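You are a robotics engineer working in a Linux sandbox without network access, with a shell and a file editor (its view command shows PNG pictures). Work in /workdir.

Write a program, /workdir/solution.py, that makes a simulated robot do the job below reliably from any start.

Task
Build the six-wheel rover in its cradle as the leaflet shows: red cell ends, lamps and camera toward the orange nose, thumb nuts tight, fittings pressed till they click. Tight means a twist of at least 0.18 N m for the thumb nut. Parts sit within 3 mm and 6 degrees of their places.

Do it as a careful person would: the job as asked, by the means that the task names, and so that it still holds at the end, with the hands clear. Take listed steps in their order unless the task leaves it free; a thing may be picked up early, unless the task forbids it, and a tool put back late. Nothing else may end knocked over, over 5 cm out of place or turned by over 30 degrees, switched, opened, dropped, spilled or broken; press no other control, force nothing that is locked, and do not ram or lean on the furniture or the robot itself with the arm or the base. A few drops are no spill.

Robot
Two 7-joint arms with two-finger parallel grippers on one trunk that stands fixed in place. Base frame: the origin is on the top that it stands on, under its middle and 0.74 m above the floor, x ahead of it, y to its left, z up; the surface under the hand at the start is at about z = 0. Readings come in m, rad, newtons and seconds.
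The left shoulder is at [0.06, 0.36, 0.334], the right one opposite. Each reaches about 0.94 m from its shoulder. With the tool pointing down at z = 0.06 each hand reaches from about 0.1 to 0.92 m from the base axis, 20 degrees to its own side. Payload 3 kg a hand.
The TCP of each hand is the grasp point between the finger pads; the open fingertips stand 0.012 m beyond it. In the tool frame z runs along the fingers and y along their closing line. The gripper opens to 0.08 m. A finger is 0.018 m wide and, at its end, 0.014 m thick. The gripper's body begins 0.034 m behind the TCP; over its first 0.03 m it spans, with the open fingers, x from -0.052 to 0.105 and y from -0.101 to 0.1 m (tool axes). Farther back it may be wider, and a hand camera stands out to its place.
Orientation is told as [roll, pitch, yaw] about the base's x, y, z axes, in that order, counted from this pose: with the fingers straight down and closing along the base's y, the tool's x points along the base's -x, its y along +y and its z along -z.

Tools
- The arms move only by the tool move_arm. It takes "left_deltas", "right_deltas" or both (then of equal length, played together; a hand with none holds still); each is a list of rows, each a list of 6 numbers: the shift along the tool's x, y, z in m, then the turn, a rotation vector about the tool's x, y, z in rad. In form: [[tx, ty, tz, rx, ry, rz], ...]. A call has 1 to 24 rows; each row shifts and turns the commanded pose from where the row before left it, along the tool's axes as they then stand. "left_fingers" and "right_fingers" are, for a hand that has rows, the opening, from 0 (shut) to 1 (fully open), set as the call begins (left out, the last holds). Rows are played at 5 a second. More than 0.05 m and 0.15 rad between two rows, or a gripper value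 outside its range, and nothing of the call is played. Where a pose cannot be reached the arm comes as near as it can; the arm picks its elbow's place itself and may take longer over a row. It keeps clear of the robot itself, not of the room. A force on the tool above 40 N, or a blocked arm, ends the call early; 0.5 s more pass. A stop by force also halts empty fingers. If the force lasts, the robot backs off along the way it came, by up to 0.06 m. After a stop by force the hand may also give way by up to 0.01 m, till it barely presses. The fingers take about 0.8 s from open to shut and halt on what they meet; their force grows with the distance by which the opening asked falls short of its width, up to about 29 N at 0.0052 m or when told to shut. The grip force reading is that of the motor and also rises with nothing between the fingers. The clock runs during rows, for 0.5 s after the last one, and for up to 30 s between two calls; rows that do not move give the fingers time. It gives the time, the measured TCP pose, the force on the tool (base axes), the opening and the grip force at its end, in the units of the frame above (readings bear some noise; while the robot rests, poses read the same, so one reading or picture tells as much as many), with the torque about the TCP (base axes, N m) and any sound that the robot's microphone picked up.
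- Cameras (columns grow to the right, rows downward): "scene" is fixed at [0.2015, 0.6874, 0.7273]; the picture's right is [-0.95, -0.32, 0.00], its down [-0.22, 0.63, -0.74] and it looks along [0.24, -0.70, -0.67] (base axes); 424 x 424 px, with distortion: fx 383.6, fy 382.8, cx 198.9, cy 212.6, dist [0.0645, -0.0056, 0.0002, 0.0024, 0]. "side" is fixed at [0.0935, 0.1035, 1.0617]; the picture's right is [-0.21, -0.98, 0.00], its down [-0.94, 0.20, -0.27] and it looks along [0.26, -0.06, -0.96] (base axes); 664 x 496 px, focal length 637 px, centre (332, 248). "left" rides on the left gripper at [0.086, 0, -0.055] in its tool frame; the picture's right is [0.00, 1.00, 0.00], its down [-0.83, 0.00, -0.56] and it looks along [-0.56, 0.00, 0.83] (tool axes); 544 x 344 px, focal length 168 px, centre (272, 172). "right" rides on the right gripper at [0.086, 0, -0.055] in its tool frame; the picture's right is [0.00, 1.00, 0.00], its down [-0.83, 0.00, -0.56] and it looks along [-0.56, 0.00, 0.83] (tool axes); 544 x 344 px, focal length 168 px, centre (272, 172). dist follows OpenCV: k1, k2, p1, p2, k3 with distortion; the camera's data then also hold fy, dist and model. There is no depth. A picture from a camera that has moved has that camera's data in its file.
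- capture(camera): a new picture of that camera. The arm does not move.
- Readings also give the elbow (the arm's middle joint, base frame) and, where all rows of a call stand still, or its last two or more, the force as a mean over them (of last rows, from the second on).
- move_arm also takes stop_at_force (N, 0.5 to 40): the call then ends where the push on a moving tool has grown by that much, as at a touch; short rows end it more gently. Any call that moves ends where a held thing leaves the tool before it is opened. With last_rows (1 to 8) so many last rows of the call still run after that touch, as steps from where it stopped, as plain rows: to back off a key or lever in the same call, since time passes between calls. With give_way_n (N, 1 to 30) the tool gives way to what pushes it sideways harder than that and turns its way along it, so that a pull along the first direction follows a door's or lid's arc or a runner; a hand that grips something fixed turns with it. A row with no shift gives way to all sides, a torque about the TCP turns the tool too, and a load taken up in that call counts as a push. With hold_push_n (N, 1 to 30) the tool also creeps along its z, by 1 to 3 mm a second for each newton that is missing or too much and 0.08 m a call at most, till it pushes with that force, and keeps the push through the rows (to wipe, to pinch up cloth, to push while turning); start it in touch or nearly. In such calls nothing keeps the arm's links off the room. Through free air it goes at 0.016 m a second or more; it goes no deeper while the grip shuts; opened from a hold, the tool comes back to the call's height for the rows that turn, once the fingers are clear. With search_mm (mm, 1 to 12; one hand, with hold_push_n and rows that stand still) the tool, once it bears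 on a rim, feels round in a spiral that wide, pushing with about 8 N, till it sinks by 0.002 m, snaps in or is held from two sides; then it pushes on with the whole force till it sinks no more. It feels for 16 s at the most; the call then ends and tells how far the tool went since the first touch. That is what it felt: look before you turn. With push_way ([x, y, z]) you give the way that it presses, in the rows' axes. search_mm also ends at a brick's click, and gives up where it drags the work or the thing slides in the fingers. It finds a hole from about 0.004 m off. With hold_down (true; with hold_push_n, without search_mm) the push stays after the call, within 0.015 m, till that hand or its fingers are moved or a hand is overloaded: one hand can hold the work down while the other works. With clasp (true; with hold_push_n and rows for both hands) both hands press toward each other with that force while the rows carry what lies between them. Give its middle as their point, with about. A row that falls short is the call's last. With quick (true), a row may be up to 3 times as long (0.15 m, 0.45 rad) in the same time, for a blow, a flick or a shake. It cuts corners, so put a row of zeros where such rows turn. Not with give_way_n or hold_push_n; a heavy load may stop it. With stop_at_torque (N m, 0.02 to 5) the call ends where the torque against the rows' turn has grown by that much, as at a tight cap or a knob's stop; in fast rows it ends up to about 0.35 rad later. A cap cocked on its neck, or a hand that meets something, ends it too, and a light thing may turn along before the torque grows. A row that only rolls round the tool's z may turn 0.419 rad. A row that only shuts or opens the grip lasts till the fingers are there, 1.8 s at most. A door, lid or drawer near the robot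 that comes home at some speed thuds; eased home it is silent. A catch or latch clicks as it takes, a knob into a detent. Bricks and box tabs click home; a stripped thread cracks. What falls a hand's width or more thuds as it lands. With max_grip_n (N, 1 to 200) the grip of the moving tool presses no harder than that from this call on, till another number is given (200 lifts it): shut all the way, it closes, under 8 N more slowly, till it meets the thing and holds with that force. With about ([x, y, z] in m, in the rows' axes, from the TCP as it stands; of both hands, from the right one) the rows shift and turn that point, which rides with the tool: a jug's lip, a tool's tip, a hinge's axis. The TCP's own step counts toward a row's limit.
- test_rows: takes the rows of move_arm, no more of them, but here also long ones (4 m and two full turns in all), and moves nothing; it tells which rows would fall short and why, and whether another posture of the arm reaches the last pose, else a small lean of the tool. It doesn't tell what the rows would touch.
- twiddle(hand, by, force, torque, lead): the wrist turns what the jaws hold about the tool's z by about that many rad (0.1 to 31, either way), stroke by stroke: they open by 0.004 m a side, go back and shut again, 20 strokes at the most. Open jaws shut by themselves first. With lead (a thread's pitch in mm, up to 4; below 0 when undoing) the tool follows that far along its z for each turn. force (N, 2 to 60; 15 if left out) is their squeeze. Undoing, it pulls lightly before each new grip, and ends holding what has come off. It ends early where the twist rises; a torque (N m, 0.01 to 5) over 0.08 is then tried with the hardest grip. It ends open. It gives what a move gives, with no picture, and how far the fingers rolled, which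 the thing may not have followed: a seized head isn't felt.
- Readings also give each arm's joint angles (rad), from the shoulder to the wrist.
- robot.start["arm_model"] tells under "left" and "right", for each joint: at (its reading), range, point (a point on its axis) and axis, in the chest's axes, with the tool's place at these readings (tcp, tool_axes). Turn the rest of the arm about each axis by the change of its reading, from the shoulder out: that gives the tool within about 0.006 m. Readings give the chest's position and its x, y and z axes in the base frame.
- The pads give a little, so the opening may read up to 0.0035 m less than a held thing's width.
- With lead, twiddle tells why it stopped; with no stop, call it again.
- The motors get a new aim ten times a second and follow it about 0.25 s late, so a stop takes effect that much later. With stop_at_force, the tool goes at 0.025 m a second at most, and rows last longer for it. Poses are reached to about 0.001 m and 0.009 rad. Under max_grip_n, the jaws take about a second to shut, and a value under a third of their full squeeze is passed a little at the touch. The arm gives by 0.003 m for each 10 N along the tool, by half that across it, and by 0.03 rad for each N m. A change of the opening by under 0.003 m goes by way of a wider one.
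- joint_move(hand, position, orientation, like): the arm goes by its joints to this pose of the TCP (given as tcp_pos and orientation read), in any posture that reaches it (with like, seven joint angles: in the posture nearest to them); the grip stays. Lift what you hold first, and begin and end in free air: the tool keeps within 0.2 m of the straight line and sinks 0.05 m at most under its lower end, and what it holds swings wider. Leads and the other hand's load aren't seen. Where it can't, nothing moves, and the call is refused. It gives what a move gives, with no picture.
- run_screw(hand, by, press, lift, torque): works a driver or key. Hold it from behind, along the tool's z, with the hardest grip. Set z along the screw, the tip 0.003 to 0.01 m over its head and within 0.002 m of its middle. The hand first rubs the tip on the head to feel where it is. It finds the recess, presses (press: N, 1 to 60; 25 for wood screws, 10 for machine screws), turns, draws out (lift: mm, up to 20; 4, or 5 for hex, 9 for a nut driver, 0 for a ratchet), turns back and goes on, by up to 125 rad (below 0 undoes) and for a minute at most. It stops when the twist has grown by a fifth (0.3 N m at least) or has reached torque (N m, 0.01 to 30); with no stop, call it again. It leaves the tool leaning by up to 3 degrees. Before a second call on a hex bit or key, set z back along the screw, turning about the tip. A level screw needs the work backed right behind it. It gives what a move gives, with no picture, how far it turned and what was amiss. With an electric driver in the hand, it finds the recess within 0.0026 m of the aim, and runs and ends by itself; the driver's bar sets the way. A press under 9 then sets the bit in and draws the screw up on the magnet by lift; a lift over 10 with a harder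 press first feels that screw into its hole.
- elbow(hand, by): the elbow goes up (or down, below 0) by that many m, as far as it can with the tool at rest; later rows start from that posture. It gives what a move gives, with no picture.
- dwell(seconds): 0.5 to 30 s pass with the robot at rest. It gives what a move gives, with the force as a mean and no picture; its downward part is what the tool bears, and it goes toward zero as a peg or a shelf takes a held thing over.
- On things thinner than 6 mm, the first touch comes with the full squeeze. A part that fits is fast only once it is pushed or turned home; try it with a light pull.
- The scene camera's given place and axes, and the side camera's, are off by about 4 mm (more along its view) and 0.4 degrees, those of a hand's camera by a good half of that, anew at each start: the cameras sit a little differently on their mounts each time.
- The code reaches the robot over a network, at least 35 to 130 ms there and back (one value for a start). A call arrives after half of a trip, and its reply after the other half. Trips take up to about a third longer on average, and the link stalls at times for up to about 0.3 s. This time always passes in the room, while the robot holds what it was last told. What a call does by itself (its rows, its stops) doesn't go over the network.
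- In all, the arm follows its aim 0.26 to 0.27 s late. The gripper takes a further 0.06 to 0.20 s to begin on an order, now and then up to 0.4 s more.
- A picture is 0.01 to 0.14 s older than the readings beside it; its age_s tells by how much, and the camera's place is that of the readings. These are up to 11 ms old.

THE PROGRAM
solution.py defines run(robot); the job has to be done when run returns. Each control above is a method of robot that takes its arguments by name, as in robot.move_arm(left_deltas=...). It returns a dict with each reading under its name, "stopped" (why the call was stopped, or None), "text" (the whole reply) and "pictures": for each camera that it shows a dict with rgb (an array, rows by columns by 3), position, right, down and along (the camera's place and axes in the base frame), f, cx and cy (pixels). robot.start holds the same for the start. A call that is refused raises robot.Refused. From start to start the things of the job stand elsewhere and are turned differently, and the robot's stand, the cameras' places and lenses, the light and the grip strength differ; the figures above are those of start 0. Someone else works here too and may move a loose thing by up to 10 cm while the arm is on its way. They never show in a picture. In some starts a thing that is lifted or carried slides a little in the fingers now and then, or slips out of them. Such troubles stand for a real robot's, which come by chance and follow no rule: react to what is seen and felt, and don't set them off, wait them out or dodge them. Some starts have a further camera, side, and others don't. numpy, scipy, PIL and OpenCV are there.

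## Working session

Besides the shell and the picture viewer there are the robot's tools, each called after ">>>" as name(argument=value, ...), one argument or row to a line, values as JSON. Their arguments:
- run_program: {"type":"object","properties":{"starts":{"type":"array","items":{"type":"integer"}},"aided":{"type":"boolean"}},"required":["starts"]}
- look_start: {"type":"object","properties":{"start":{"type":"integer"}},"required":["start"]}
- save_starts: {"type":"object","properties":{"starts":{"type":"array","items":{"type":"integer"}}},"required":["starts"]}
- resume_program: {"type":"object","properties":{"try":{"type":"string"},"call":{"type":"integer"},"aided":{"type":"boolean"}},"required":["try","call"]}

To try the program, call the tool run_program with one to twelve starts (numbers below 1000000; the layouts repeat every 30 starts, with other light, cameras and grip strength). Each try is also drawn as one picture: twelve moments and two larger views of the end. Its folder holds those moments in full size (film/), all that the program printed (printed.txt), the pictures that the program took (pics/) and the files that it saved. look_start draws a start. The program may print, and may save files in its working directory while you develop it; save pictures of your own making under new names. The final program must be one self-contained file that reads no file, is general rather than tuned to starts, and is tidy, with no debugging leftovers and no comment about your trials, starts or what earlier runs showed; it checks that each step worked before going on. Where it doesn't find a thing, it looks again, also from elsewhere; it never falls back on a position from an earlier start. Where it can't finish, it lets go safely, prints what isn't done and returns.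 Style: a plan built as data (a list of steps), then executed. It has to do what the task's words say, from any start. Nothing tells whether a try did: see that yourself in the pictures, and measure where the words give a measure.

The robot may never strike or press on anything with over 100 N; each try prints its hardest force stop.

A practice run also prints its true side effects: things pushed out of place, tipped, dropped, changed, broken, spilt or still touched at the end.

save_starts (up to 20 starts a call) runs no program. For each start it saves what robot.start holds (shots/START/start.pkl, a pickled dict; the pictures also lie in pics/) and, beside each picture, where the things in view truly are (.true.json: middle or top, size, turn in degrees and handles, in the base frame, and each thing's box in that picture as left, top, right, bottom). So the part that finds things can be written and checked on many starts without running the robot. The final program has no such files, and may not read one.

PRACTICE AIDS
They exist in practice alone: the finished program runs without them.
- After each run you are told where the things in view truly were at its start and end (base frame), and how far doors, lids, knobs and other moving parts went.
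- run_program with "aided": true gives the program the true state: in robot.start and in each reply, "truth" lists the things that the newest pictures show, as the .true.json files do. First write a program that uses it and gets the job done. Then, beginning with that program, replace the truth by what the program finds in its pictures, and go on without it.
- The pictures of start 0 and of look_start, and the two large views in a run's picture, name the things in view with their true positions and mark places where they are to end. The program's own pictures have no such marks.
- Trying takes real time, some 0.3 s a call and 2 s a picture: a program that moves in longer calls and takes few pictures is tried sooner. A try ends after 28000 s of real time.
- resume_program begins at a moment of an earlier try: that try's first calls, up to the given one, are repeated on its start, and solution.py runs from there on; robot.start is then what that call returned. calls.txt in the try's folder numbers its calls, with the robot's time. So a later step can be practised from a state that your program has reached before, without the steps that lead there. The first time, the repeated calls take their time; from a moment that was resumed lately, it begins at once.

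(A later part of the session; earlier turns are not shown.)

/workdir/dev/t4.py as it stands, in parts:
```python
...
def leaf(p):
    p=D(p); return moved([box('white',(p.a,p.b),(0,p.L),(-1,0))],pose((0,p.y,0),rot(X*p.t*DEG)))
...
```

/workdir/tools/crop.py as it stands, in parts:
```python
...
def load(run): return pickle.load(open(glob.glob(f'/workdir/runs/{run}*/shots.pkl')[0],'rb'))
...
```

```bash
cd /workdir; cat dev/base.py dev/kin.py; cat solution.py
```

```text
"""development helpers (not part of the final program)"""
import numpy as np, time, os, pickle, sys
from scipy.spatial.transform import Rotation as Rot
R0=np.diag([-1.,1,-1])
def RPY(r,p,y): return Rot.from_euler('xyz',[r,p,y]).as_matrix()@R0
class Dev:
    def __init__(s,robot):
        s.robot=robot; s.r=robot.start; s.shots=[]; s.t0=time.time()
    def pose(s,h):
        return np.array(s.r[h+'_tcp_pos']), RPY(*s.r[h+'_orientation'])
    def rows(s,p0,Ra,p,Rb,step=0.045,rstep=0.14):
        rv=Rot.from_matrix(Ra.T@Rb).as_rotvec()
        n=int(max(1,np.ceil(np.linalg.norm(p-p0)/step),np.ceil(np.linalg.norm(rv)/rstep)))
        return [list((Ra@Rot.from_rotvec(rv*i/n).as_matrix()).T@(p-p0)/n)+list(rv/n) for i in range(n)]
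    def go(s,h,p,Rb=None,step=0.045,fingers=None,still=0,**kw):
        p0,Ra=s.pose(h); p=np.array(p,float)
        if Rb is None: Rb=Ra
        rows=s.rows(p0,Ra,p,Rb,step)+[[0]*6]*still
        if fingers is not None: kw[h+'_fingers']=fingers
        for i in range(0,len(rows),24):
            t=time.time()
            s.r=s.robot.move_arm(**{h+'_deltas':rows[i:i+24]},**kw)
            if s.r['stopped']: break
        q,Rq=s.pose(h)
        print('go',h,np.round(p,4),'err',np.round((q-p)*1000,1),np.round(Rot.from_matrix(Rq@Rb.T).as_rotvec()*57.3,1),'t',s.r['time_s'],'real %.1f'%(time.time()-t),s.r['stopped'] or '',s.extra())
        return s.r
    def extra(s):
        return ' | '.join(l for l in s.r['text'].split('\n') if not l.startswith(('left_','right_','chest','time_s','left joints','right joints')))
    def cap(s,c,tag=''):
        t=time.time(); q=s.robot.capture(camera=c)
        p=q['pictures'][c]
        s.shots.append(dict(cam=c,tag=tag,pic=p,read={k:v for k,v in s.r.items() if k not in('pictures','arm_model')},truth=q.get('truth')))
        print('cap',len(s.shots)-1,c,tag,'real %.1f'%(time.time()-t))
        return q
    def save(s): pickle.dump(s.shots,open('shots.pkl','wb')); print('real',time.time()-s.t0)
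import numpy as np
from scipy.spatial.transform import Rotation as Rot
def rot(v): return Rot.from_rotvec(v).as_matrix()
class Arm:
    def __init__(s, model, chest):
        s.at=np.array(model['at']); s.lo,s.hi=np.array(model['range']).T
        s.point=np.array(model['point'])+chest
        s.axis=np.array(model['axis'],float); s.axis/=np.linalg.norm(s.axis,axis=1)[:,None]
        s.tcp=np.array(model['tcp'])+chest
        s.R=Rot.from_matrix(np.array(model['tool_axes']).T).as_matrix()
        s.K=np.array([np.cross(np.eye(3),a) for a in s.axis]); s.K2=s.K@s.K
        s.rest=np.array([0,-0.2,0,2.1,0,1.2,0.0])
    def fk(s,q):
        d=q-s.at; n=len(q)
        R=np.tile(np.eye(3),(n,1,1)); t=np.zeros((n,3)); P=[];A=[]
        for j in range(7):
            p=R@s.point[j]+t; P.append(p); A.append(R@s.axis[j])
            R=R@(np.eye(3)+np.sin(d[:,j])[:,None,None]*s.K[j]+(1-np.cos(d[:,j]))[:,None,None]*s.K2[j])
            t=p-R@s.point[j]
        return np.stack(P,1),np.stack(A,1),R@s.R,R@s.tcp+t
    def ik(s,R,p,q,iters=40,margin=0.06):
        q=np.array(np.broadcast_to(q,(len(p),7)))
        for it in range(iters):
            P,A,Rq,pq=s.fk(q)
            e=np.c_[p-pq,0.3*Rot.from_matrix(R@Rq.transpose(0,2,1)).as_rotvec()]
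            J=np.concatenate([np.cross(A,pq[:,None]-P),0.3*A],2).transpose(0,2,1)
            room=np.minimum(q-s.lo,s.hi-q)-margin
            w=np.clip(room/0.15,0.02,1)
            pull=(-0.15*q*np.array([0,0,1,0,0.3,0,0])+0.1*np.sign((s.lo+s.hi)/2-q)*np.clip(1-room/0.3,0,1))*(it<iters-8)
            Jw=J*w[:,None]
            dq=pull+(Jw.transpose(0,2,1)@np.linalg.solve(Jw@J.transpose(0,2,1)+2e-4*np.eye(6),(e-(J@pull[...,None])[...,0])[...,None]))[...,0]
            dq*=np.minimum(1,0.4/np.maximum(np.abs(dq).max(1),1e-9))[:,None]
            q=np.clip(q+dq,s.lo+margin,s.hi-margin)
        return q,np.linalg.norm(e,axis=1)<1e-3
    def solve(s,R,p):
        base=np.arctan2(p[:,1]-s.point[0,1],p[:,0]-s.point[0,0])
        yaw=np.arctan2(-R[:,0,1],R[:,1,1])
        sg=s.axis[0,2]
        seed=np.tile(s.rest,(len(p),1)); seed[:,0]=sg*base
        mid=(s.lo[6]+s.hi[6])/2
        q7=sg*(base-yaw); seed[:,6]=(q7-mid+np.pi)%(2*np.pi)-np.pi+mid
        return s.ik(R,p,np.clip(seed,s.lo+0.2,s.hi-0.2))
import sys; sys.path.insert(0,'/workdir/dev')
from base import *
from kin import *
def run(robot):
    d=Dev(robot)
    try: main(d)
    finally: d.save()
def main(d):
    rb=d.robot
    arms={h:Arm(rb.start['arm_model'][h],np.array([0,0,0.334])) for h in('left','right')}
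    def jm(h,p,rpy,tag=None):
        q,ok=arms[h].solve(RPY(*rpy)[None],np.array([p],float))
        if not ok[0]: print('no ik',h,p,rpy); return
        t=time.time()
        try: d.r=rb.joint_move(hand=h,position=list(map(float,p)),orientation=list(map(float,rpy)),like=q[0].tolist())
        except rb.Refused as e: print('refused',p,e); return
        print(h,np.round(p,3),np.round((np.array(d.r[h+'_tcp_pos'])-p)*1000,1),np.round(np.array(d.r[h+'_joint angles'])-q[0],2),d.r['time_s'],'%.1f'%(time.time()-t),d.r['stopped'] or '')
        if tag: d.cap(h,tag)
    jm('left',[0.35,0.55,0.35],[0,0,0])
    h='right'; z=0.125
    jm(h,[0.45,-0.4,0.25],[0,0.5,0],'high')
    for x,ys in ((0.58,np.arange(-0.48,0.01,0.08)),(0.47,np.arange(0,-0.49,-0.08)),(0.37,np.arange(-0.4,0.01,0.08)),(0.28,np.arange(0,-0.17,-0.08))):
        for y in ys: jm(h,[x,y,z],[0,0.5,0],'sweep')
    for yaw in (-1.57,-0.7,0.7,1.57):
        for y in (0.05,-0.08): jm(h,[0.38,y,0.13],[0,0.2,yaw],'chassis')
    jm(h,[0.5,0,0.25],[0,0,-1.57],'far'); jm(h,[0.42,0,0.25],[0,-0.5,-2.6],'back'); jm(h,[0.42,0,0.35],[0,-0.9,-2.6],'back')
    jm(h,[0.45,-0.2,0.3],[0,0,-1.57],'far')
    jm(h,[0.35,-0.5,0.35],[0,0,0],'far'); jm(h,[0.4,-0.5,0.4],[0,-1.0,0],'wall')
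    h='left'
    jm(h,[0.45,0.4,0.3],[0,0.5,0],'high'); jm(h,[0.45,0.3,0.25],[0,0,1.57],'bin'); jm(h,[0.55,0.4,0.25],[0,0.3,0.5],'bin'); jm(h,[0.45,0.28,0.25],[0,0.5,0],'high')
    for x,ys in ((0.58,np.arange(0.28,0.0,-0.08)),(0.47,np.arange(0.04,0.29,0.08)),(0.37,np.arange(0.28,0,-0.08)),(0.28,np.arange(0.04,0.15,0.08))):
        for y in ys: jm(h,[x,y,z],[0,0.5,0],'sweep')
    for yaw in (-1.57,1.57):
        for y in (0.1,0.0): jm(h,[0.38,y,0.13],[0,0.2,yaw],'chassis')
    jm(h,[0.4,0.2,0.3],[0,0,0],'high')
```

```bash
cd /workdir; cat dev/mfit.py; cat dev/fit_parts.py; cat dev/fit_chassis.py; cat tools/show.py tools/list.py tools/crop.py
```

```text
"""dimension fitting on recorded pictures (development only)"""
import sys; sys.path[:0]=['/workdir/src','/workdir/tools']
from s1_geometry import *
import s1_geometry as G
import crop, pickle
def campose(p):
    return pose(np.array(p['position'])*1000,Rotation.from_matrix(np.stack([p['right'],p['down'],p['along']],1)).as_matrix())
F,CX,CY=167.6,271.5,171.5
def pix(C,P):
    q=apply(inv(C),P); z=np.maximum(q[...,2:],1e-3); return q[...,:2]/z*F+[CX,CY],q[...,2]
def rays(C,uv): return unit(np.c_[(uv-[CX,CY])/F,np.ones(len(uv))])@C[:3,:3].T
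def gripmask(uv,opening=80):
    u=np.abs(uv[:,0]-272); v=uv[:,1]
    return (u<266)&(v>4)&(v<312)&~((v>218)&(u>56)&(u<105+np.maximum(v-235,0)*1.0)&(u>56+(v-270)*1.0))
def visible(shape,C,step,mask=gripmask,off=1.5):
    eye=C[:3,3]; P,T,own=shape.outline(eye,step)
    uv,z=pix(C,P); k=np.nonzero((z>20)&mask(uv))[0]
    if not len(k): return k,None,None
    t=unit(pix(C,P[k]+0.1*T[k])[0]-uv[k]); n=np.c_[-t[:,1],t[:,0]]
    D=np.linalg.norm(P[k]-eye,axis=1)
    d0,_,_=shape.cast(eye,unit(P[k]-eye))
    ok=d0>D-0.8
    k,n,D=k[ok],n[ok],D[ok]
    da,ia,na=shape.cast(eye,rays(C,uv[k]+off*n)); db,ib,nb=shape.cast(eye,rays(C,uv[k]-off*n))
    d2,i2,n2=shape.cast(eye,rays(C,uv[k]+2.5*n)); d3,i3,n3=shape.cast(eye,rays(C,uv[k]-2.5*n))
    col=np.array([s.colour for s in shape.solids]+['none'])
    diff=(col[ia]!=col[ib]); shade=((na*nb).sum(1)<0.5)
    ok=((ia==own[k])|(ib==own[k]))&(diff|shade)&(col[i2]==col[ia])&(col[i3]==col[ib])
    return k[ok],n[ok],diff[ok]
GAM=[2.2]
def search(img,uv,n,R,thr=5):
    s=np.arange(-R-1.5,R+1.6,0.5); t=np.c_[n[:,1],-n[:,0]]
    prof=0
    for tau in (-0.8,0,0.8):
        g=(uv[:,None]+s[None,:,None]*n[:,None]+tau*t[:,None]).astype(np.float32)
        prof=prof+cv2.remap(img,g[...,0],g[...,1],cv2.INTER_CUBIC)/3
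    prof=np.clip(prof,1,255); ref=prof.mean((1,2),keepdims=True); prof=ref*(prof/ref)**GAM[0]/GAM[0]
    m=np.linalg.norm(prof[:,4:]-prof[:,:-4],axis=2); s=s[2:-2]
    pk=(m[:,1:-1]>m[:,2:])&(m[:,1:-1]>=m[:,:-2])
    sc=pk*m[:,1:-1]**0.7*np.exp(-0.5*(s[1:-1]/(0.6*R))**2)
    j=sc.argmax(1)+1; i=np.arange(len(j)); a,b,c=m[i,j-1],m[i,j],m[i,j+1]
    return s[j]+0.25*(a-c)/np.minimum(a-2*b+c,-1e-6),(sc.max(1)>0)*np.clip((b-thr)/25,0,1)
class Frozen:
    """keeps the sample counts of one outline call for the perturbed ones"""
    def __init__(s): s.log=[]; s.i=None
    def __call__(s,x):
        if s.i is None: s.log.append(round(x)); return s.log[-1]
        s.i+=1; return s.log[s.i-1]
def fit(build,par,free,inst,S,corr,Rs=(3,2,2,1.5,1.5),step=3,fitcam=False,prior=2.0,show=True,dof=None):
    """inst: list of dict(T, views, [mask]); par: dict; corr: dict cam->4x4"""
    cams=list(corr); np_=len(free); ni=len(inst); N=np_+6*ni+6*len(cams); p0=np.array([par[k] for k in free],float)
    for R in Rs:
        shape=Shape(build(par)); pert=[build({**par,k:par[k]+0.01}) for k in free]
        chg=[[j for j,(a,b) in enumerate(zip(shape.solids,q)) if a.sharp and not(np.allclose(a.place,b.place,atol=1e-9,rtol=0) and np.allclose(a.size,b.size,atol=1e-9,rtol=0))] for q in pert]
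        Js=[]; res=[]
        for ii,I in enumerate(inst):
            for v in I['views']:
                sh=S[v]; C=campose(sh['pic'])@corr[sh['cam']]; T=I['T'] if 'Tv' not in I else I['Tv'][v]@I['T']; Cl=inv(T)@C; eye=Cl[:3,3]
                k,n,diff=visible(shape,Cl,step,sh.get('mask',gripmask))
                if len(k)<3: continue
                P,_,own=shape.outline(eye,step); uv,z=pix(Cl,P[k])
                img=sh.setdefault('f32',sh['pic']['rgb'].astype(np.float32))
                e,w=search(img,uv,n,R); w=w*np.where(diff,1,0.5)
                q=apply(inv(Cl),P[k]); gq=np.c_[n*F/z[:,None],-(n*q[:,:2]).sum(1)*F/z**2]; gl=gq@Cl[:3,:3].T
                J=np.zeros((len(k),N))
                for a in range(np_):
                    dP=np.zeros_like(P)
                    for j in chg[a]:
                        fz=Frozen(); G.round=fz; A=shape.solids[j].outline(eye,step)[0]; fz.i=0; B=pert[a][j].outline(eye,step)[0]; del G.round
                        if len(A)==len(B): dP[own==j]=(B-A)/0.01
                    J[:,a]=(gl*dP[k]).sum(1)
                J[:,np_+6*ii:np_+6*ii+6]=np.c_[gl,np.cross(P[k],gl)]
                if fitcam: c=np_+6*ni+6*cams.index(sh['cam']); J[:,c:c+6]=-np.c_[gq,np.cross(q,gq)]
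                Js.append(J); res.append(np.c_[e,w])
        d=np.r_[np.full(np_,1/prior**2),np.concatenate([I.get('stiff',[.01,.01,.01,10,10,10]) for I in inst]),np.tile([.01,.01,.01,100,100,100],len(cams))]
        J=np.concatenate(Js); res=np.concatenate(res); e,w0=res.T.copy(); x=np.zeros(N)
        for sc in (0.8,0.6,0.4,0.3,0.3,0.3):
            w=w0/(1+((e-J@x)/(sc*R))**2)**2; H=J.T@(J*w[:,None])/0.25; g=J.T@(w*e)/0.25
            g[:np_]-=(np.array([par[k] for k in free])-p0)/prior**2
            x=np.linalg.solve(H+np.diag(d),g)
        res[:,1]=w; sd=np.sqrt(np.diag(np.linalg.inv(H+np.diag(d))))
        for a,k in enumerate(free): par[k]+=x[a]
        for ii,I in enumerate(inst): I['T']=I['T']@twist(x[np_+6*ii:np_+6*ii+6])
        for a,c in enumerate(cams): corr[c]=corr[c]@twist(x[np_+6*ni+6*a:][:6])
    if show:
        print('rms %.2f n %d good %.2f'%(np.sqrt((res[:,0]**2*res[:,1]).sum()/res[:,1].sum()),len(res),((np.abs(res[:,0])<0.7)&(res[:,1]>0)).mean()))
        print(' '.join(f'{k}={par[k]:.2f}'+(f'(±{sd[a]:.1f})' if sd[a]>0.15 else '') for a,k in enumerate(free)))
        for I in inst: print('  T',I['T'][:3,3].round(1),(Rotation.from_matrix(I['T'][:3,:3]).as_euler('xyz')/DEG).round(2))
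        if fitcam:
            for c in cams: x=untwist(corr[c]); print('  ',c,x[:3].round(2),(x[3:]/DEG).round(3))
def overlay(S,corr,shape,T,v,centre,half,n=300,step=1.0):
    sh=S[v]; C=campose(sh['pic'])@corr[sh['cam']]
    p=dict(sh['pic'],position=C[:3,3]/1000,right=C[:3,0],down=C[:3,1],along=C[:3,2],cx=CX,cy=CY)
    im,cam=crop.virt(p,apply(T,np.array(centre,float))/1000,half/1000,n)
    Cl=inv(T)@C; eye=Cl[:3,3]; P,_,_=shape.outline(eye,step)
    P=P[shape.cast(eye,unit(P-eye))[0]>np.linalg.norm(P-eye,axis=1)-0.8]
    uv=np.round(crop.proj(cam,apply(T,P)/1000)).astype(int); uv=uv[(uv>=0).all(1)&(uv<n).all(1)]
    im[uv[:,1],uv[:,0]]=(255,255,0)
    cv2.putText(im,str(v),(3,14),0,0.5,(255,0,255),1)
    return im
def near(S,c,maxd=260):
    out=[]
    for i,s in enumerate(S):
        C=campose(s['pic']); uv,z=pix(C,np.array([c],float))
        if z[0]>30 and gripmask(uv)[0] and np.linalg.norm(C[:3,3]-c)<maxd: out.append(i)
    return out
def save(rows,name='a'):
    W=max(sum(i.shape[1] for i in r) for r in rows)
    cv2.imwrite(f'/workdir/v/{name}.png',np.vstack([np.pad(np.hstack(r),((0,0),(0,W-sum(i.shape[1] for i in r)),(0,0))) for r in rows])[:,:,::-1])
class D(dict):
    __getattr__=dict.__getitem__
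from mfit import *
import sys
S=crop.load('007')+crop.load('005')[8:14]
_,_,corr=pickle.load(open('chassis.pkl','rb'))
def peg(c,x,y,z,r=2.75): return [rod(c,r,(z,z+6),(x,y)),rod(c,(r,1.8),(z+6,z+9),(x,y))]
def wheel(p):
    p=D(p)
    return [box('blue',p.bx,p.by,(0,p.bh)),rod('black',p.R,(p.t0,p.t1),(0,p.az),1),rod('mint',p.hr,(p.t1,p.t1+p.ht),(0,p.az),1),box('white',p.lx,(p.ly0,p.ly1),(p.bh,p.bh+0.1))]
def cam(p):
    p=D(p); return [box('teal',p.x,p.y,(0,p.h))]+[rod('cream',p.r,(p.x,p.l),(f*p.ly,p.lz),0) for f in (1,-1)]
def bumper(p):
    p=D(p); return [box('black',p.x,p.y,(0,p.h)),box('red',p.rx,p.ry,(p.h,p.rh))]
def mast(p):
    p=D(p); return [box('cream',p.bx,p.by,(0,p.bh)),box('cream',p.cx,p.cy,(p.bh,p.ch)),box('cream',p.tx,p.ty,(p.ch,p.th))]+[s for e in (1,-1) for s in peg('cream',e*p.px,0,p.th,p.pr)]
def whip(p):
    p=D(p); return [rod('black',p.r,(0,p.h)),rod('black',p.r2,(p.h,p.h2)),rod('red',p.r3,(p.h2,p.h3))]
def nut(p):
    p=D(p); return [rod('orange',p.r,(0,p.h)),rod('black',p.r2,(p.h,p.h+.05))]
def cell(p):
    p=D(p); return [rod('green',p.r,(-p.l,p.m),(0,0),0),rod('red',p.r2,(p.m,p.l),(0,0),0)]
def can(p):
    p=D(p); return [rod('grey',p.r,(0,p.h)),rod('red',p.r2,(p.h,p.h2))]
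def solar(p):
    p=D(p); return [box('black',p.bx,p.by,(0,p.bh)),box('white',p.x,p.y,(p.bh,p.h))]
def deck(p):
    p=D(p); s=[box('cream',p.x,p.y,(0,p.h)),box('orange',(p.hx0,p.hx1),(p.hy0,p.hy1),(p.h,p.hh)),rod('cream',p.rr,(p.h,p.rh),(p.rx,p.ry)),rod('black',p.ri,(p.rh,p.rh+.05),(p.rx,p.ry))]
    s+=[rod('black',p.or_,(p.h,p.h+.05),(e*p.ox,0)) for e in (1,-1)]
    return s+peg('orange',p.s0,p.sy,p.hh)+peg('orange',p.s1,p.sy,p.hh)+peg('cream',p.m0,p.my,p.h,p.mr)+peg('cream',p.m1,p.my,p.h,p.mr)+peg('cream',p.dx,p.dy,p.h)+peg('cream',p.wx,p.wy,p.h)
def T(x,y,z,yaw,off=(0,0,0),rx=0,ry=0): return pose((x,y,z),rot(Z*yaw*DEG)@rot(X*rx*DEG)@rot(Y*ry*DEG))@pose(-np.array(off))
flat=[.01,.01,100,1e7,1e7,10]
J=dict(
 wheel=(wheel,dict(bx=17,by=13,bh=26,R=28.5,t0=15,t1=35,az=13,hr=17,ht=0.8,lx=9,ly0=-7,ly1=7),[T(399,-195,39,-178,(0,11.5,13),ry=9),T(218,-118,29,89,(0,11.5,13),ry=9),T(313,275,39,90,(0,11.5,13)),T(226,115,29,96,(0,11.5,13),ry=-9)],45,None),
 cam=(cam,dict(x=12,y=21,h=22,r=7.5,l=16,ly=10,lz=11),[T(378,-336,10,92)],30,flat),
 bumper=(bumper,dict(x=9,y=28,h=15.5,rx=6.5,ry=25,rh=16),[T(276,180,10,-60)],35,flat),
 mast=(mast,dict(bx=12,by=9,bh=11,cx=5,cy=5,ch=77,tx=12,ty=9,th=81,px=6,pr=2.5),[T(500,-180,10,-90)],55,flat),
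 whip=(whip,dict(r=7,h=20,r2=1.5,h2=70,r3=3.5,h3=77),[T(500,220,10,-90)],50,flat),
 nut=(nut,dict(r=12.5,h=14,r2=3.3),[T(471,340,10,0),T(375,229,10,0)],20,flat),
 cell=(cell,dict(r=9,r2=9.1,l=32,m=20),[T(388,318,19,149),T(170,270,9,127)],40,None),
 can=(can,dict(r=11,h=27,r2=12.5,h2=33),[T(509,-293,10,0)],28,flat),
 deck=(deck,dict(x=112,y=47,h=3,hx0=-28,hx1=28,hy0=-13,hy1=13,hh=26,rr=14.5,ri=12.5,rh=10,rx=60,ry=-27,or_=4,ox=96,s0=-14,s1=14,sy=0,m0=55,m1=67,my=27,mr=2.5,dx=-63,dy=27,wx=-63,wy=-27),[T(487,9,18,-90)],110,flat))
rows=[]
for n in sys.argv[1:]:
    b,par,Ts,half,st=J[n]; print('##',n)
    inst=[dict(T=t,views=near(S,t[:3,3],300),**({'stiff':st} if st else {})) for t in Ts]
    if n=='cell':
        for I in inst: I['stiff']=[.01,.01,.01,1e7,10,10]
    fit(b,par,[],inst,S,corr,Rs=(4,3,2),show=False,step=2 if n!='deck' else 4)
    fit(b,par,list(par),inst,S,corr,Rs=(4,3,3,2,2,1.5,1.5),step=1.5 if n!='deck' else 3)
    sh=Shape(b(par)); I=inst[0]; c=sh.surface(3)[0]; c=(c.min(0)+c.max(0))/2
    rows.append([overlay(S,corr,sh,I['T'],v,c,half,300,half/25) for v in crop.pick(S,apply(I['T'],c)/1000,5,0.27)])
save(rows)
from mfit import *
S=crop.load('007')+crop.load('005')[8:14]
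def chassis(p):
    p=D(p); s=[box('teal',p.px,p.py,(p.pb,p.pt))]
    for x in (-p.wx,0,p.wx):
        for dx in (-p.wd,p.wd):
            for y,c in ((p.wy,'blue'),(-p.wy,'yellow')):
                s+=[rod(c,p.pr,(p.pt,p.ph),(x+dx,y)),rod(c,(p.pr,p.pr2),(p.ph,p.ph2),(x+dx,y))]
    for e,c in ((1,'orange'),(-1,'teal')):
        s+=[rod('teal',p.cr,(p.pt,p.ch),(e*p.sx,0)),rod('steel',p.sr,(p.ch,p.sh),(e*p.sx,0)),rod('steel',(p.sr,p.sr2),(p.sh,p.sh2),(e*p.sx,0))]
        s+=[box(c,(e*p.n0,e*p.n1),p.ny,(p.nb,p.nt))]
        for f in (1,-1):
            s+=[box('teal',(e*(p.ox-p.ow),e*(p.ox+p.ow)),(f*(p.oy-p.ow),f*(p.oy+p.ow)),(p.pt,p.ot))]
            s+=[rod(c,p.pr,(p.nt,p.nt+p.ph-p.pt),(e*p.npx,f*p.npy)),rod(c,(p.pr,p.pr2),(p.nt+p.ph-p.pt,p.nt+p.ph2-p.pt),(e*p.npx,f*p.npy))]
        for x in (p.k1,p.k2):
            s+=[box('black',(e*x-p.kw,e*x+p.kw),p.ky,(p.pt,p.kb))]+[box('black',(e*x-p.kw,e*x+p.kw),(f*p.ki,f*p.ky),(p.pt,p.kt)) for f in (1,-1)]
    for x,c in ((p.t2,'red'),(-p.t1,'red'),(p.t1,'teal'),(-p.t2,'teal')):
        s+=[box(c,(x-p.tw,x+p.tw),p.ty,(p.pt,p.tt))]
    s+=[box('wood',(p.c0,p.c1),(p.c2,p.c3),(p.mt,p.ct))]
    s+=[box('wood',(e*p.qx-p.qw,e*p.qx+p.qw),(f*p.qy-p.qw,f*p.qy+p.qw),(p.mt,p.qt)) for e in(1,-1) for f in (1,-1)]
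    return s
par=dict(px=106,py=50,pb=26,pt=30,wx=70,wd=9,wy=36,pr=3,pr2=1.2,ph=37,ph2=40,cr=7,ch=58,sx=97,sr=3,sr2=1.5,sh=74,sh2=76,n0=106,n1=142,ny=25,nb=26,nt=42,ox=96,oy=38,ow=4,ot=58,npx=130,npy=14,k1=18,k2=64,kw=2.5,ky=13,ki=9.5,kb=33,kt=40,t1=5.7,t2=76,tw=1,ty=6,tt=45,c0=-140,c1=140,c2=-47,c3=47,ct=25,mt=8,qx=35,qy=53.5,qw=3,qt=31)
corr={'left':pose(),'right':pose()}
inst=[dict(T=pose((351.5,-4,0),rot(-Z*90*DEG)),views=near(S,np.array([352,0,30]),250))]
allv=inst[0]['views']
inst[0]['views']=[24,25,26,27,28,29,30,31,56,57,58,59,52,53,62]
fit(chassis,par,[],inst,S,corr,Rs=(8,8,8,6,6,6,4,4,3,3),fitcam=True,step=5)
inst[0]['views']=allv
fit(chassis,par,[k for k in par if k not in('pt','pb','nb','mt')],inst,S,corr,Rs=(3,3,2,2,1.5,1.5),fitcam=True,step=2.5)
pickle.dump((par,inst,corr),open('/workdir/dev/chassis.pkl','wb'))
sh=Shape(chassis(par)); T=inst[0]['T']
save([[overlay(S,corr,sh,T,v,(x,0,40),75,600) for v,x in r] for r in (((25,70),(62,0),(58,-70)),((27,70),(26,-70),(65,0)))])
import pickle,numpy as np,cv2,sys
# usage: show.py run out scale cols x0,y0,x1,y1 idx...
run,out,sc,cols,crop=sys.argv[1:6]; sc=float(sc); cols=int(cols)
import glob
S=pickle.load(open(glob.glob(f'/workdir/runs/{run}*/shots.pkl')[0],'rb'))
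ims=[]
for i in sys.argv[6:]:
    im=S[int(i)]['pic']['rgb']
    if crop!='-':
        x0,y0,x1,y1=map(int,crop.split(',')); im=im[y0:y1,x0:x1]
    im=cv2.resize(im,None,fx=sc,fy=sc,interpolation=cv2.INTER_CUBIC if sc>1 else cv2.INTER_AREA)
    im=(255*(im/255.)**0.8).astype(np.uint8)
    cv2.putText(im,i,(4,18),0,0.6,(255,0,255),2); ims.append(im)
H=max(i.shape[0] for i in ims); W=max(i.shape[1] for i in ims)
ims=[np.pad(i,((0,H-i.shape[0]),(0,W-i.shape[1]),(0,0))) for i in ims]
while len(ims)%cols: ims.append(ims[0]*0)
cv2.imwrite(f'/workdir/v/{out}.png',np.vstack([np.hstack(ims[i:i+cols]) for i in range(0,len(ims),cols)])[:,:,::-1])
import json,glob,collections
allt=collections.defaultdict(list)
for s in range(30):
    seen={}
    for c in ['side','scene','left','right']:
        for t in json.load(open(f'shots/{s}/pics/000_{c}.true.json'))['things']:
            seen[(t['name'],tuple(t['centre']))]=t
    for t in seen.values(): allt[t['name']].append((s,t))
for n,l in allt.items():
    print('==',n,len(l),set(tuple(t['size']) for s,t in l), set(k for s,t in l for k in t))
    print(' '.join(f"{s}:({t['centre'][0]*1000:.0f},{t['centre'][1]*1000:.0f},{t['centre'][2]*1000:.0f},y{t['yaw']:.0f},t{t['tilt']})" for s,t in l))
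import pickle,numpy as np,cv2,sys,glob
sys.path.insert(0,'/workdir/tools')
from ortho import proj
def load(run): return pickle.load(open(glob.glob(f'/workdir/runs/{run}*/shots.pkl')[0],'rb'))
def virt(p,c,half,n):
    d=c-p['position']; D=np.linalg.norm(d); d=d/D
    up=np.array([0,0,1.]) if abs(d[2])<0.97 else np.array([1.,0,0])
    r=np.cross(d,up); r/=np.linalg.norm(r); dn=np.cross(d,r)
    g=(np.arange(n)-(n-1)/2)/(n/2)*half
    P=c+g[None,:,None]*r+g[:,None,None]*dn
    uv=proj(p,P).astype(np.float32)
    im=cv2.remap(p['rgb'],uv[...,0],uv[...,1],cv2.INTER_CUBIC)
    return (255*(im/255.)**0.8).astype(np.uint8),dict(position=p['position'],along=d,right=r,down=dn,f=D*n/2/half,cx=(n-1)/2,cy=(n-1)/2)
def pick(S,c,k,maxd=0.2):
    c=np.array(c); L=[]
    for i,s in enumerate(S):
        p=s['pic']; d=c-p['position']
        if d@p['along']<0.02: continue
        u,v=proj(p,c)
        if not(30<u<514 and 20<v<290) or (v>200 and (80<u<225 or 320<u<460)): continue
        D=np.linalg.norm(d)
        if D<maxd: L.append((d@p['along'],i,d/D))
    L.sort(key=lambda x:x[0]); out=[]
    for sep in (0.8,0.5,0.2):
        for l in L:
            if len(out)<k and all(np.linalg.norm(l[2]-o[2])>sep for o in out): out.append(l)
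    return [o[1] for o in out]
def strip(S,c,half,k=5,n=300,draw=None,idx=None):
    ims=[]
    for i in (idx or pick(S,c,k)):
        im,cam=virt(S[i]['pic'],np.array(c),half,n)
        if draw: draw(im,cam,i)
        cv2.putText(im,str(i),(3,14),0,0.5,(255,0,255),1); ims.append(im)
    while len(ims)<k: ims.append(np.zeros((n,n,3),np.uint8))
    return np.hstack(ims)
if __name__=='__main__':
    S=load('007')
    L=[((.399,-.195,.039),.045),((.218,-.118,.029),.045),((.378,-.336,.021),.03),((.244,-.345,.019),.035),((.5,-.18,.055),.055),((.509,-.293,.027),.028),((.515,-.385,.025),.055),((.415,-.415,.015),.035)]
    cv2.imwrite('/workdir/v/a.png',np.vstack([strip(S,c,h,6,240) for c,h in L])[:,:,::-1])
```

View /workdir/start0/pics/000_side.png

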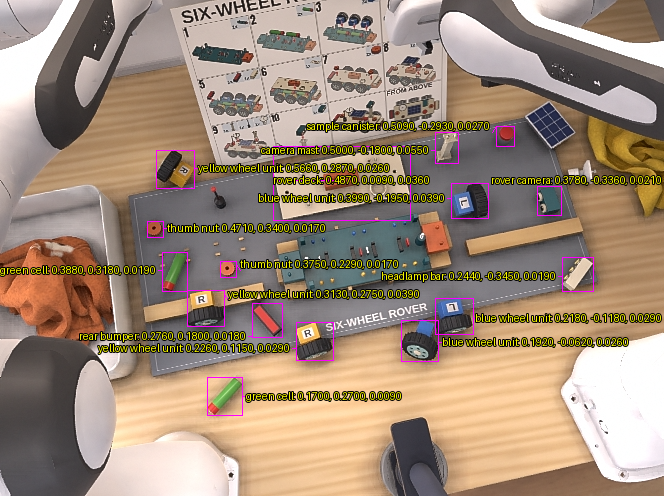

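```bash
cd /workdir; ls -la v | tail -50; python3 - <<'E'
import json
d=json.load(open('shots/0/pics/000_side.true.json'))
print(json.dumps(d)[:1500])
E
```

```text
total 26992
drwxr-xr-x  2 agent agent    4096 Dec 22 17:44 .
drwxr-xr-x 11 agent agent    4096 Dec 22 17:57 ..
-rw-r--r--  1 agent agent  321674 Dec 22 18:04 a.png
-rw-r--r--  1 agent agent 4440232 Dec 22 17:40 lay0.png
-rw-r--r--  1 agent agent 4384122 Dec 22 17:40 lay1.png
-rw-r--r--  1 agent agent 4358371 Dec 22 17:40 lay2.png
-rw-r--r--  1 agent agent 4434440 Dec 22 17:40 lay3.png
-rw-r--r--  1 agent agent 4514764 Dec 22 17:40 lay4.png
-rw-r--r--  1 agent agent 2751572 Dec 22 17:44 leaf.png
-rw-r--r--  1 agent agent 2405146 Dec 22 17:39 s0_side.png
{"time_s": 0.0, "things": [{"name": "rover deck", "centre": [0.487, 0.009, 0.036], "size": [0.224, 0.094, 0.035], "yaw": -90.0, "tilt": 0, "foot_top_z": [0.018, 0.053], "box": [273, 146, 410, 220]}, {"name": "sample canister", "centre": [0.509, -0.293, 0.027], "size": [0.025, 0.025, 0.033], "yaw": 164.0, "tilt": 0, "foot_top_z": [0.01, 0.043], "box": [496, 126, 514, 146]}, {"name": "green cell", "centre": [0.388, 0.318, 0.019], "size": [0.065, 0.018, 0.018], "yaw": 149.0, "tilt": 9, "foot_top_z": [0.009, 0.029], "box": [162, 252, 187, 291]}, {"name": "green cell", "centre": [0.17, 0.27, 0.009], "size": [0.065, 0.018, 0.018], "yaw": 127.0, "tilt": 9, "foot_top_z": [-0.001, 0.019], "box": [207, 377, 242, 415]}, {"name": "yellow wheel unit", "centre": [0.566, 0.287, 0.026], "size": [0.058, 0.049, 0.058], "yaw": 148.0, "tilt": 33, "foot_top_z": [-0.019, 0.071], "box": [156, 150, 194, 188]}, {"name": "yellow wheel unit", "centre": [0.313, 0.275, 0.039], "size": [0.058, 0.049, 0.058], "yaw": -90.0, "tilt": 0, "foot_top_z": [0.01, 0.068], "box": [187, 290, 224, 326]},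 {"name": "yellow wheel unit", "centre": [0.226, 0.115, 0.029], "size": [0.058, 0.049, 0.058], "yaw": -84.0, "tilt": 9, "foot_top_z": [-0.005, 0.062], "box": [296, 322, 333, 360]}, {"name": "blue wheel unit", "centre": [0.192, -0.062, 0.026], "size": [0.058, 0.049, 0.058], "yaw": -9.0, "tilt": 82, "foot_top_z": [-0.014, 0.065], "box": [401, 320, 438, 361]}, {"name": "blue wheel unit", "centre": [0.399, -0.195, 0.039], "
```

```bash
cd /workdir; python3 -c "
import cv2
im=cv2.imread('v/leaf.png'); print(im.shape)
cv2.imwrite('v/leaf_s.png',cv2.resize(im,None,fx=1400/im.shape[1],fy=1400/im.shape[1],interpolation=cv2.INTER_AREA))
im=cv2.imread('v/lay0.png'); print(im.shape)
"; cat tools/leaf.py; cat tools/sheet.py tools/ortho.py; cat dev/ba.py
```

```text
(1330, 2080, 3)
(1752, 2000, 3)
import pickle,numpy as np,cv2,sys
sys.path.insert(0,'tools')
from ortho import proj
S=pickle.load(open('runs/005_start0/shots.pkl','rb'))
# plane
o=np.array([0.575,0,0.0]); t=np.array([0.713,0,0.262]); L=np.linalg.norm(t-o); u=(t-o)/L
res=0.0002
def rect(p,y0,y1,v0,v1):
    V,Y=np.meshgrid(np.arange(v1,v0,-res),np.arange(y1,y0,-res),indexing='ij')
    P=o+V[...,None]*u+Y[...,None]*np.array([0,1.,0])
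    uv=proj(p,P).astype(np.float32)
    return cv2.remap(p['rgb'],uv[...,0],uv[...,1],cv2.INTER_LANCZOS4)
top=np.hstack([rect(S[i]['pic'],y-0.052,y+0.052,0.09,0.27) for i,y in enumerate((0.155,0.052,-0.052,-0.155))])
bot=np.hstack([rect(S[4+i]['pic'],y-0.052,y+0.052,0.0,0.18) for i,y in enumerate((0.155,0.052,-0.052,-0.155))])
cv2.imwrite('v/leaf.png',np.vstack([top[:430],bot])[:,:,::-1])
import pickle, json, glob, numpy as np, cv2
from PIL import Image
for s in range(30):
    d=pickle.load(open(f'shots/{s}/start.pkl','rb'))
    p=d['pictures']
    print(s, d['left_tcp_pos'], d['right_tcp_pos'], d['chest position'], [round(x,3) for x in d['arm_model']['left']['point'][0]], {c:(q['rgb'].shape[:2],q['f'], np.round(q['position'],2).tolist() if c in('scene','side') else '', q.get('model')) for c,q in p.items()})
import pickle, numpy as np, cv2, sys
def proj(p,P):
    d=P-p['position']; z=d@p['along']; x=d@p['right']/z; y=d@p['down']/z
    if 'dist' in p:
        k1,k2,p1,p2,k3=p['dist']; r2=x*x+y*y; k=1+k1*r2+k2*r2**2+k3*r2**3
        x,y=x*k+2*p1*x*y+p2*(r2+2*x*x), y*k+p1*(r2+2*y*y)+2*p2*x*y
    return np.stack([p['cx']+p['f']*x, p['cy']+p.get('fy',p['f'])*y],-1)
def ortho(p,x0=0.05,x1=0.75,y0=-0.6,y1=0.6,res=0.0012,z=0.02):
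    xs=np.arange(x1,x0,-res); ys=np.arange(y1,y0,-res)
    X,Y=np.meshgrid(xs,ys,indexing='ij')
    uv=proj(p,np.stack([X,Y,np.full_like(X,z)],-1)).astype(np.float32)
    return cv2.remap(p['rgb'],uv[...,0],uv[...,1],cv2.INTER_CUBIC)
if __name__=='__main__':
    for k in range(5):
        ims=[]
        for s in range(6*k,6*k+6):
            d=pickle.load(open(f'shots/{s}/start.pkl','rb'))
            c='side' if s not in (14,) else 'scene'
            im=ortho(d['pictures'][c]).copy()
            cv2.putText(im,str(s),(10,40),0,1.3,(255,0,255),3)
            ims.append(im)
        cv2.imwrite(f'v/lay{k}.png',np.vstack([np.hstack(ims[i:i+2]) for i in (0,2,4)])[:,:,::-1])
from mfit import *
from scipy.optimize import least_squares
import mfit
S=crop.load('007')+crop.load('005')
sift=cv2.SIFT_create(1500,contrastThreshold=0.02)
cam=sys.argv[1]
V=[i for i,s in enumerate(S) if s['cam']==cam]
ft={}
for i in V:
    g=cv2.cvtColor(S[i]['pic']['rgb'],cv2.COLOR_RGB2GRAY)
    k,d=sift.detectAndCompute(g,None); uv=np.array([p.pt for p in k])-0.25; m=gripmask(uv); ft[i]=uv[m],d[m]
_,_,corr=pickle.load(open('chassis.pkl','rb'))
C={i:campose(S[i]['pic']) for i in V}
M=[]
bf=cv2.BFMatcher()
for i,j in itertools.combinations(V,2):
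    b=np.linalg.norm(C[i][:3,3]-C[j][:3,3])
    if b>330 or len(ft[i][0])<5 or len(ft[j][0])<5: continue
    m=np.array([(a.queryIdx,a.trainIdx) for a,c in bf.knnMatch(ft[i][1],ft[j][1],k=2) if a.distance<0.7*c.distance])
    if len(m)<4: continue
    M.append(np.c_[np.full(len(m),i),np.full(len(m),j),ft[i][0][m[:,0]],ft[j][0][m[:,1]]])
M=np.concatenate(M); Ca=np.array([C[int(i)] for i in M[:,0]]); Cb=np.array([C[int(i)] for i in M[:,1]])
def res(x,pts=False):
    E=twist(x[:6]); A=Ca@E; B=Cb@E
    def r(T,uv):
        n=(uv-[CX+x[7],CY+x[8]])/(F+x[6]); n=n*(1+x[9]*(n**2).sum(1,keepdims=True))
        return np.einsum('nij,nj->ni',T[:,:3,:3],unit(np.c_[n,np.ones(len(n))]))
    a,b=r(A,M[:,2:4]),r(B,M[:,4:6]); t=unit(B[:,:3,3]-A[:,:3,3])
    e=(np.cross(a,b)*t).sum(1)/np.sqrt((np.cross(t,a)**2).sum(1)+(np.cross(t,b)**2).sum(1))*F
    return e
x0=np.r_[untwist(corr[cam]),0,0,0,0]
ok=np.abs(res(x0))<1.5; M,Ca,Cb=M[ok],Ca[ok],Cb[ok]; print(len(M))
for free in ([0,1,2,3,4,5],[0,1,2,3,4,5,6],[0,1,2,3,4,5,6,7,8],range(10)):
    free=list(free)
    def f(y):
        x=x0.copy(); x[free]=y; return res(x)
    r=least_squares(f,x0[free],loss='cauchy',f_scale=0.2,x_scale='jac'); x=x0.copy(); x[free]=r.x
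    print(x[:3].round(2),(x[3:6]/DEG).round(3),x[6:].round(4),'cost',round(r.cost,1),'med',np.median(np.abs(r.fun)).round(3))
```

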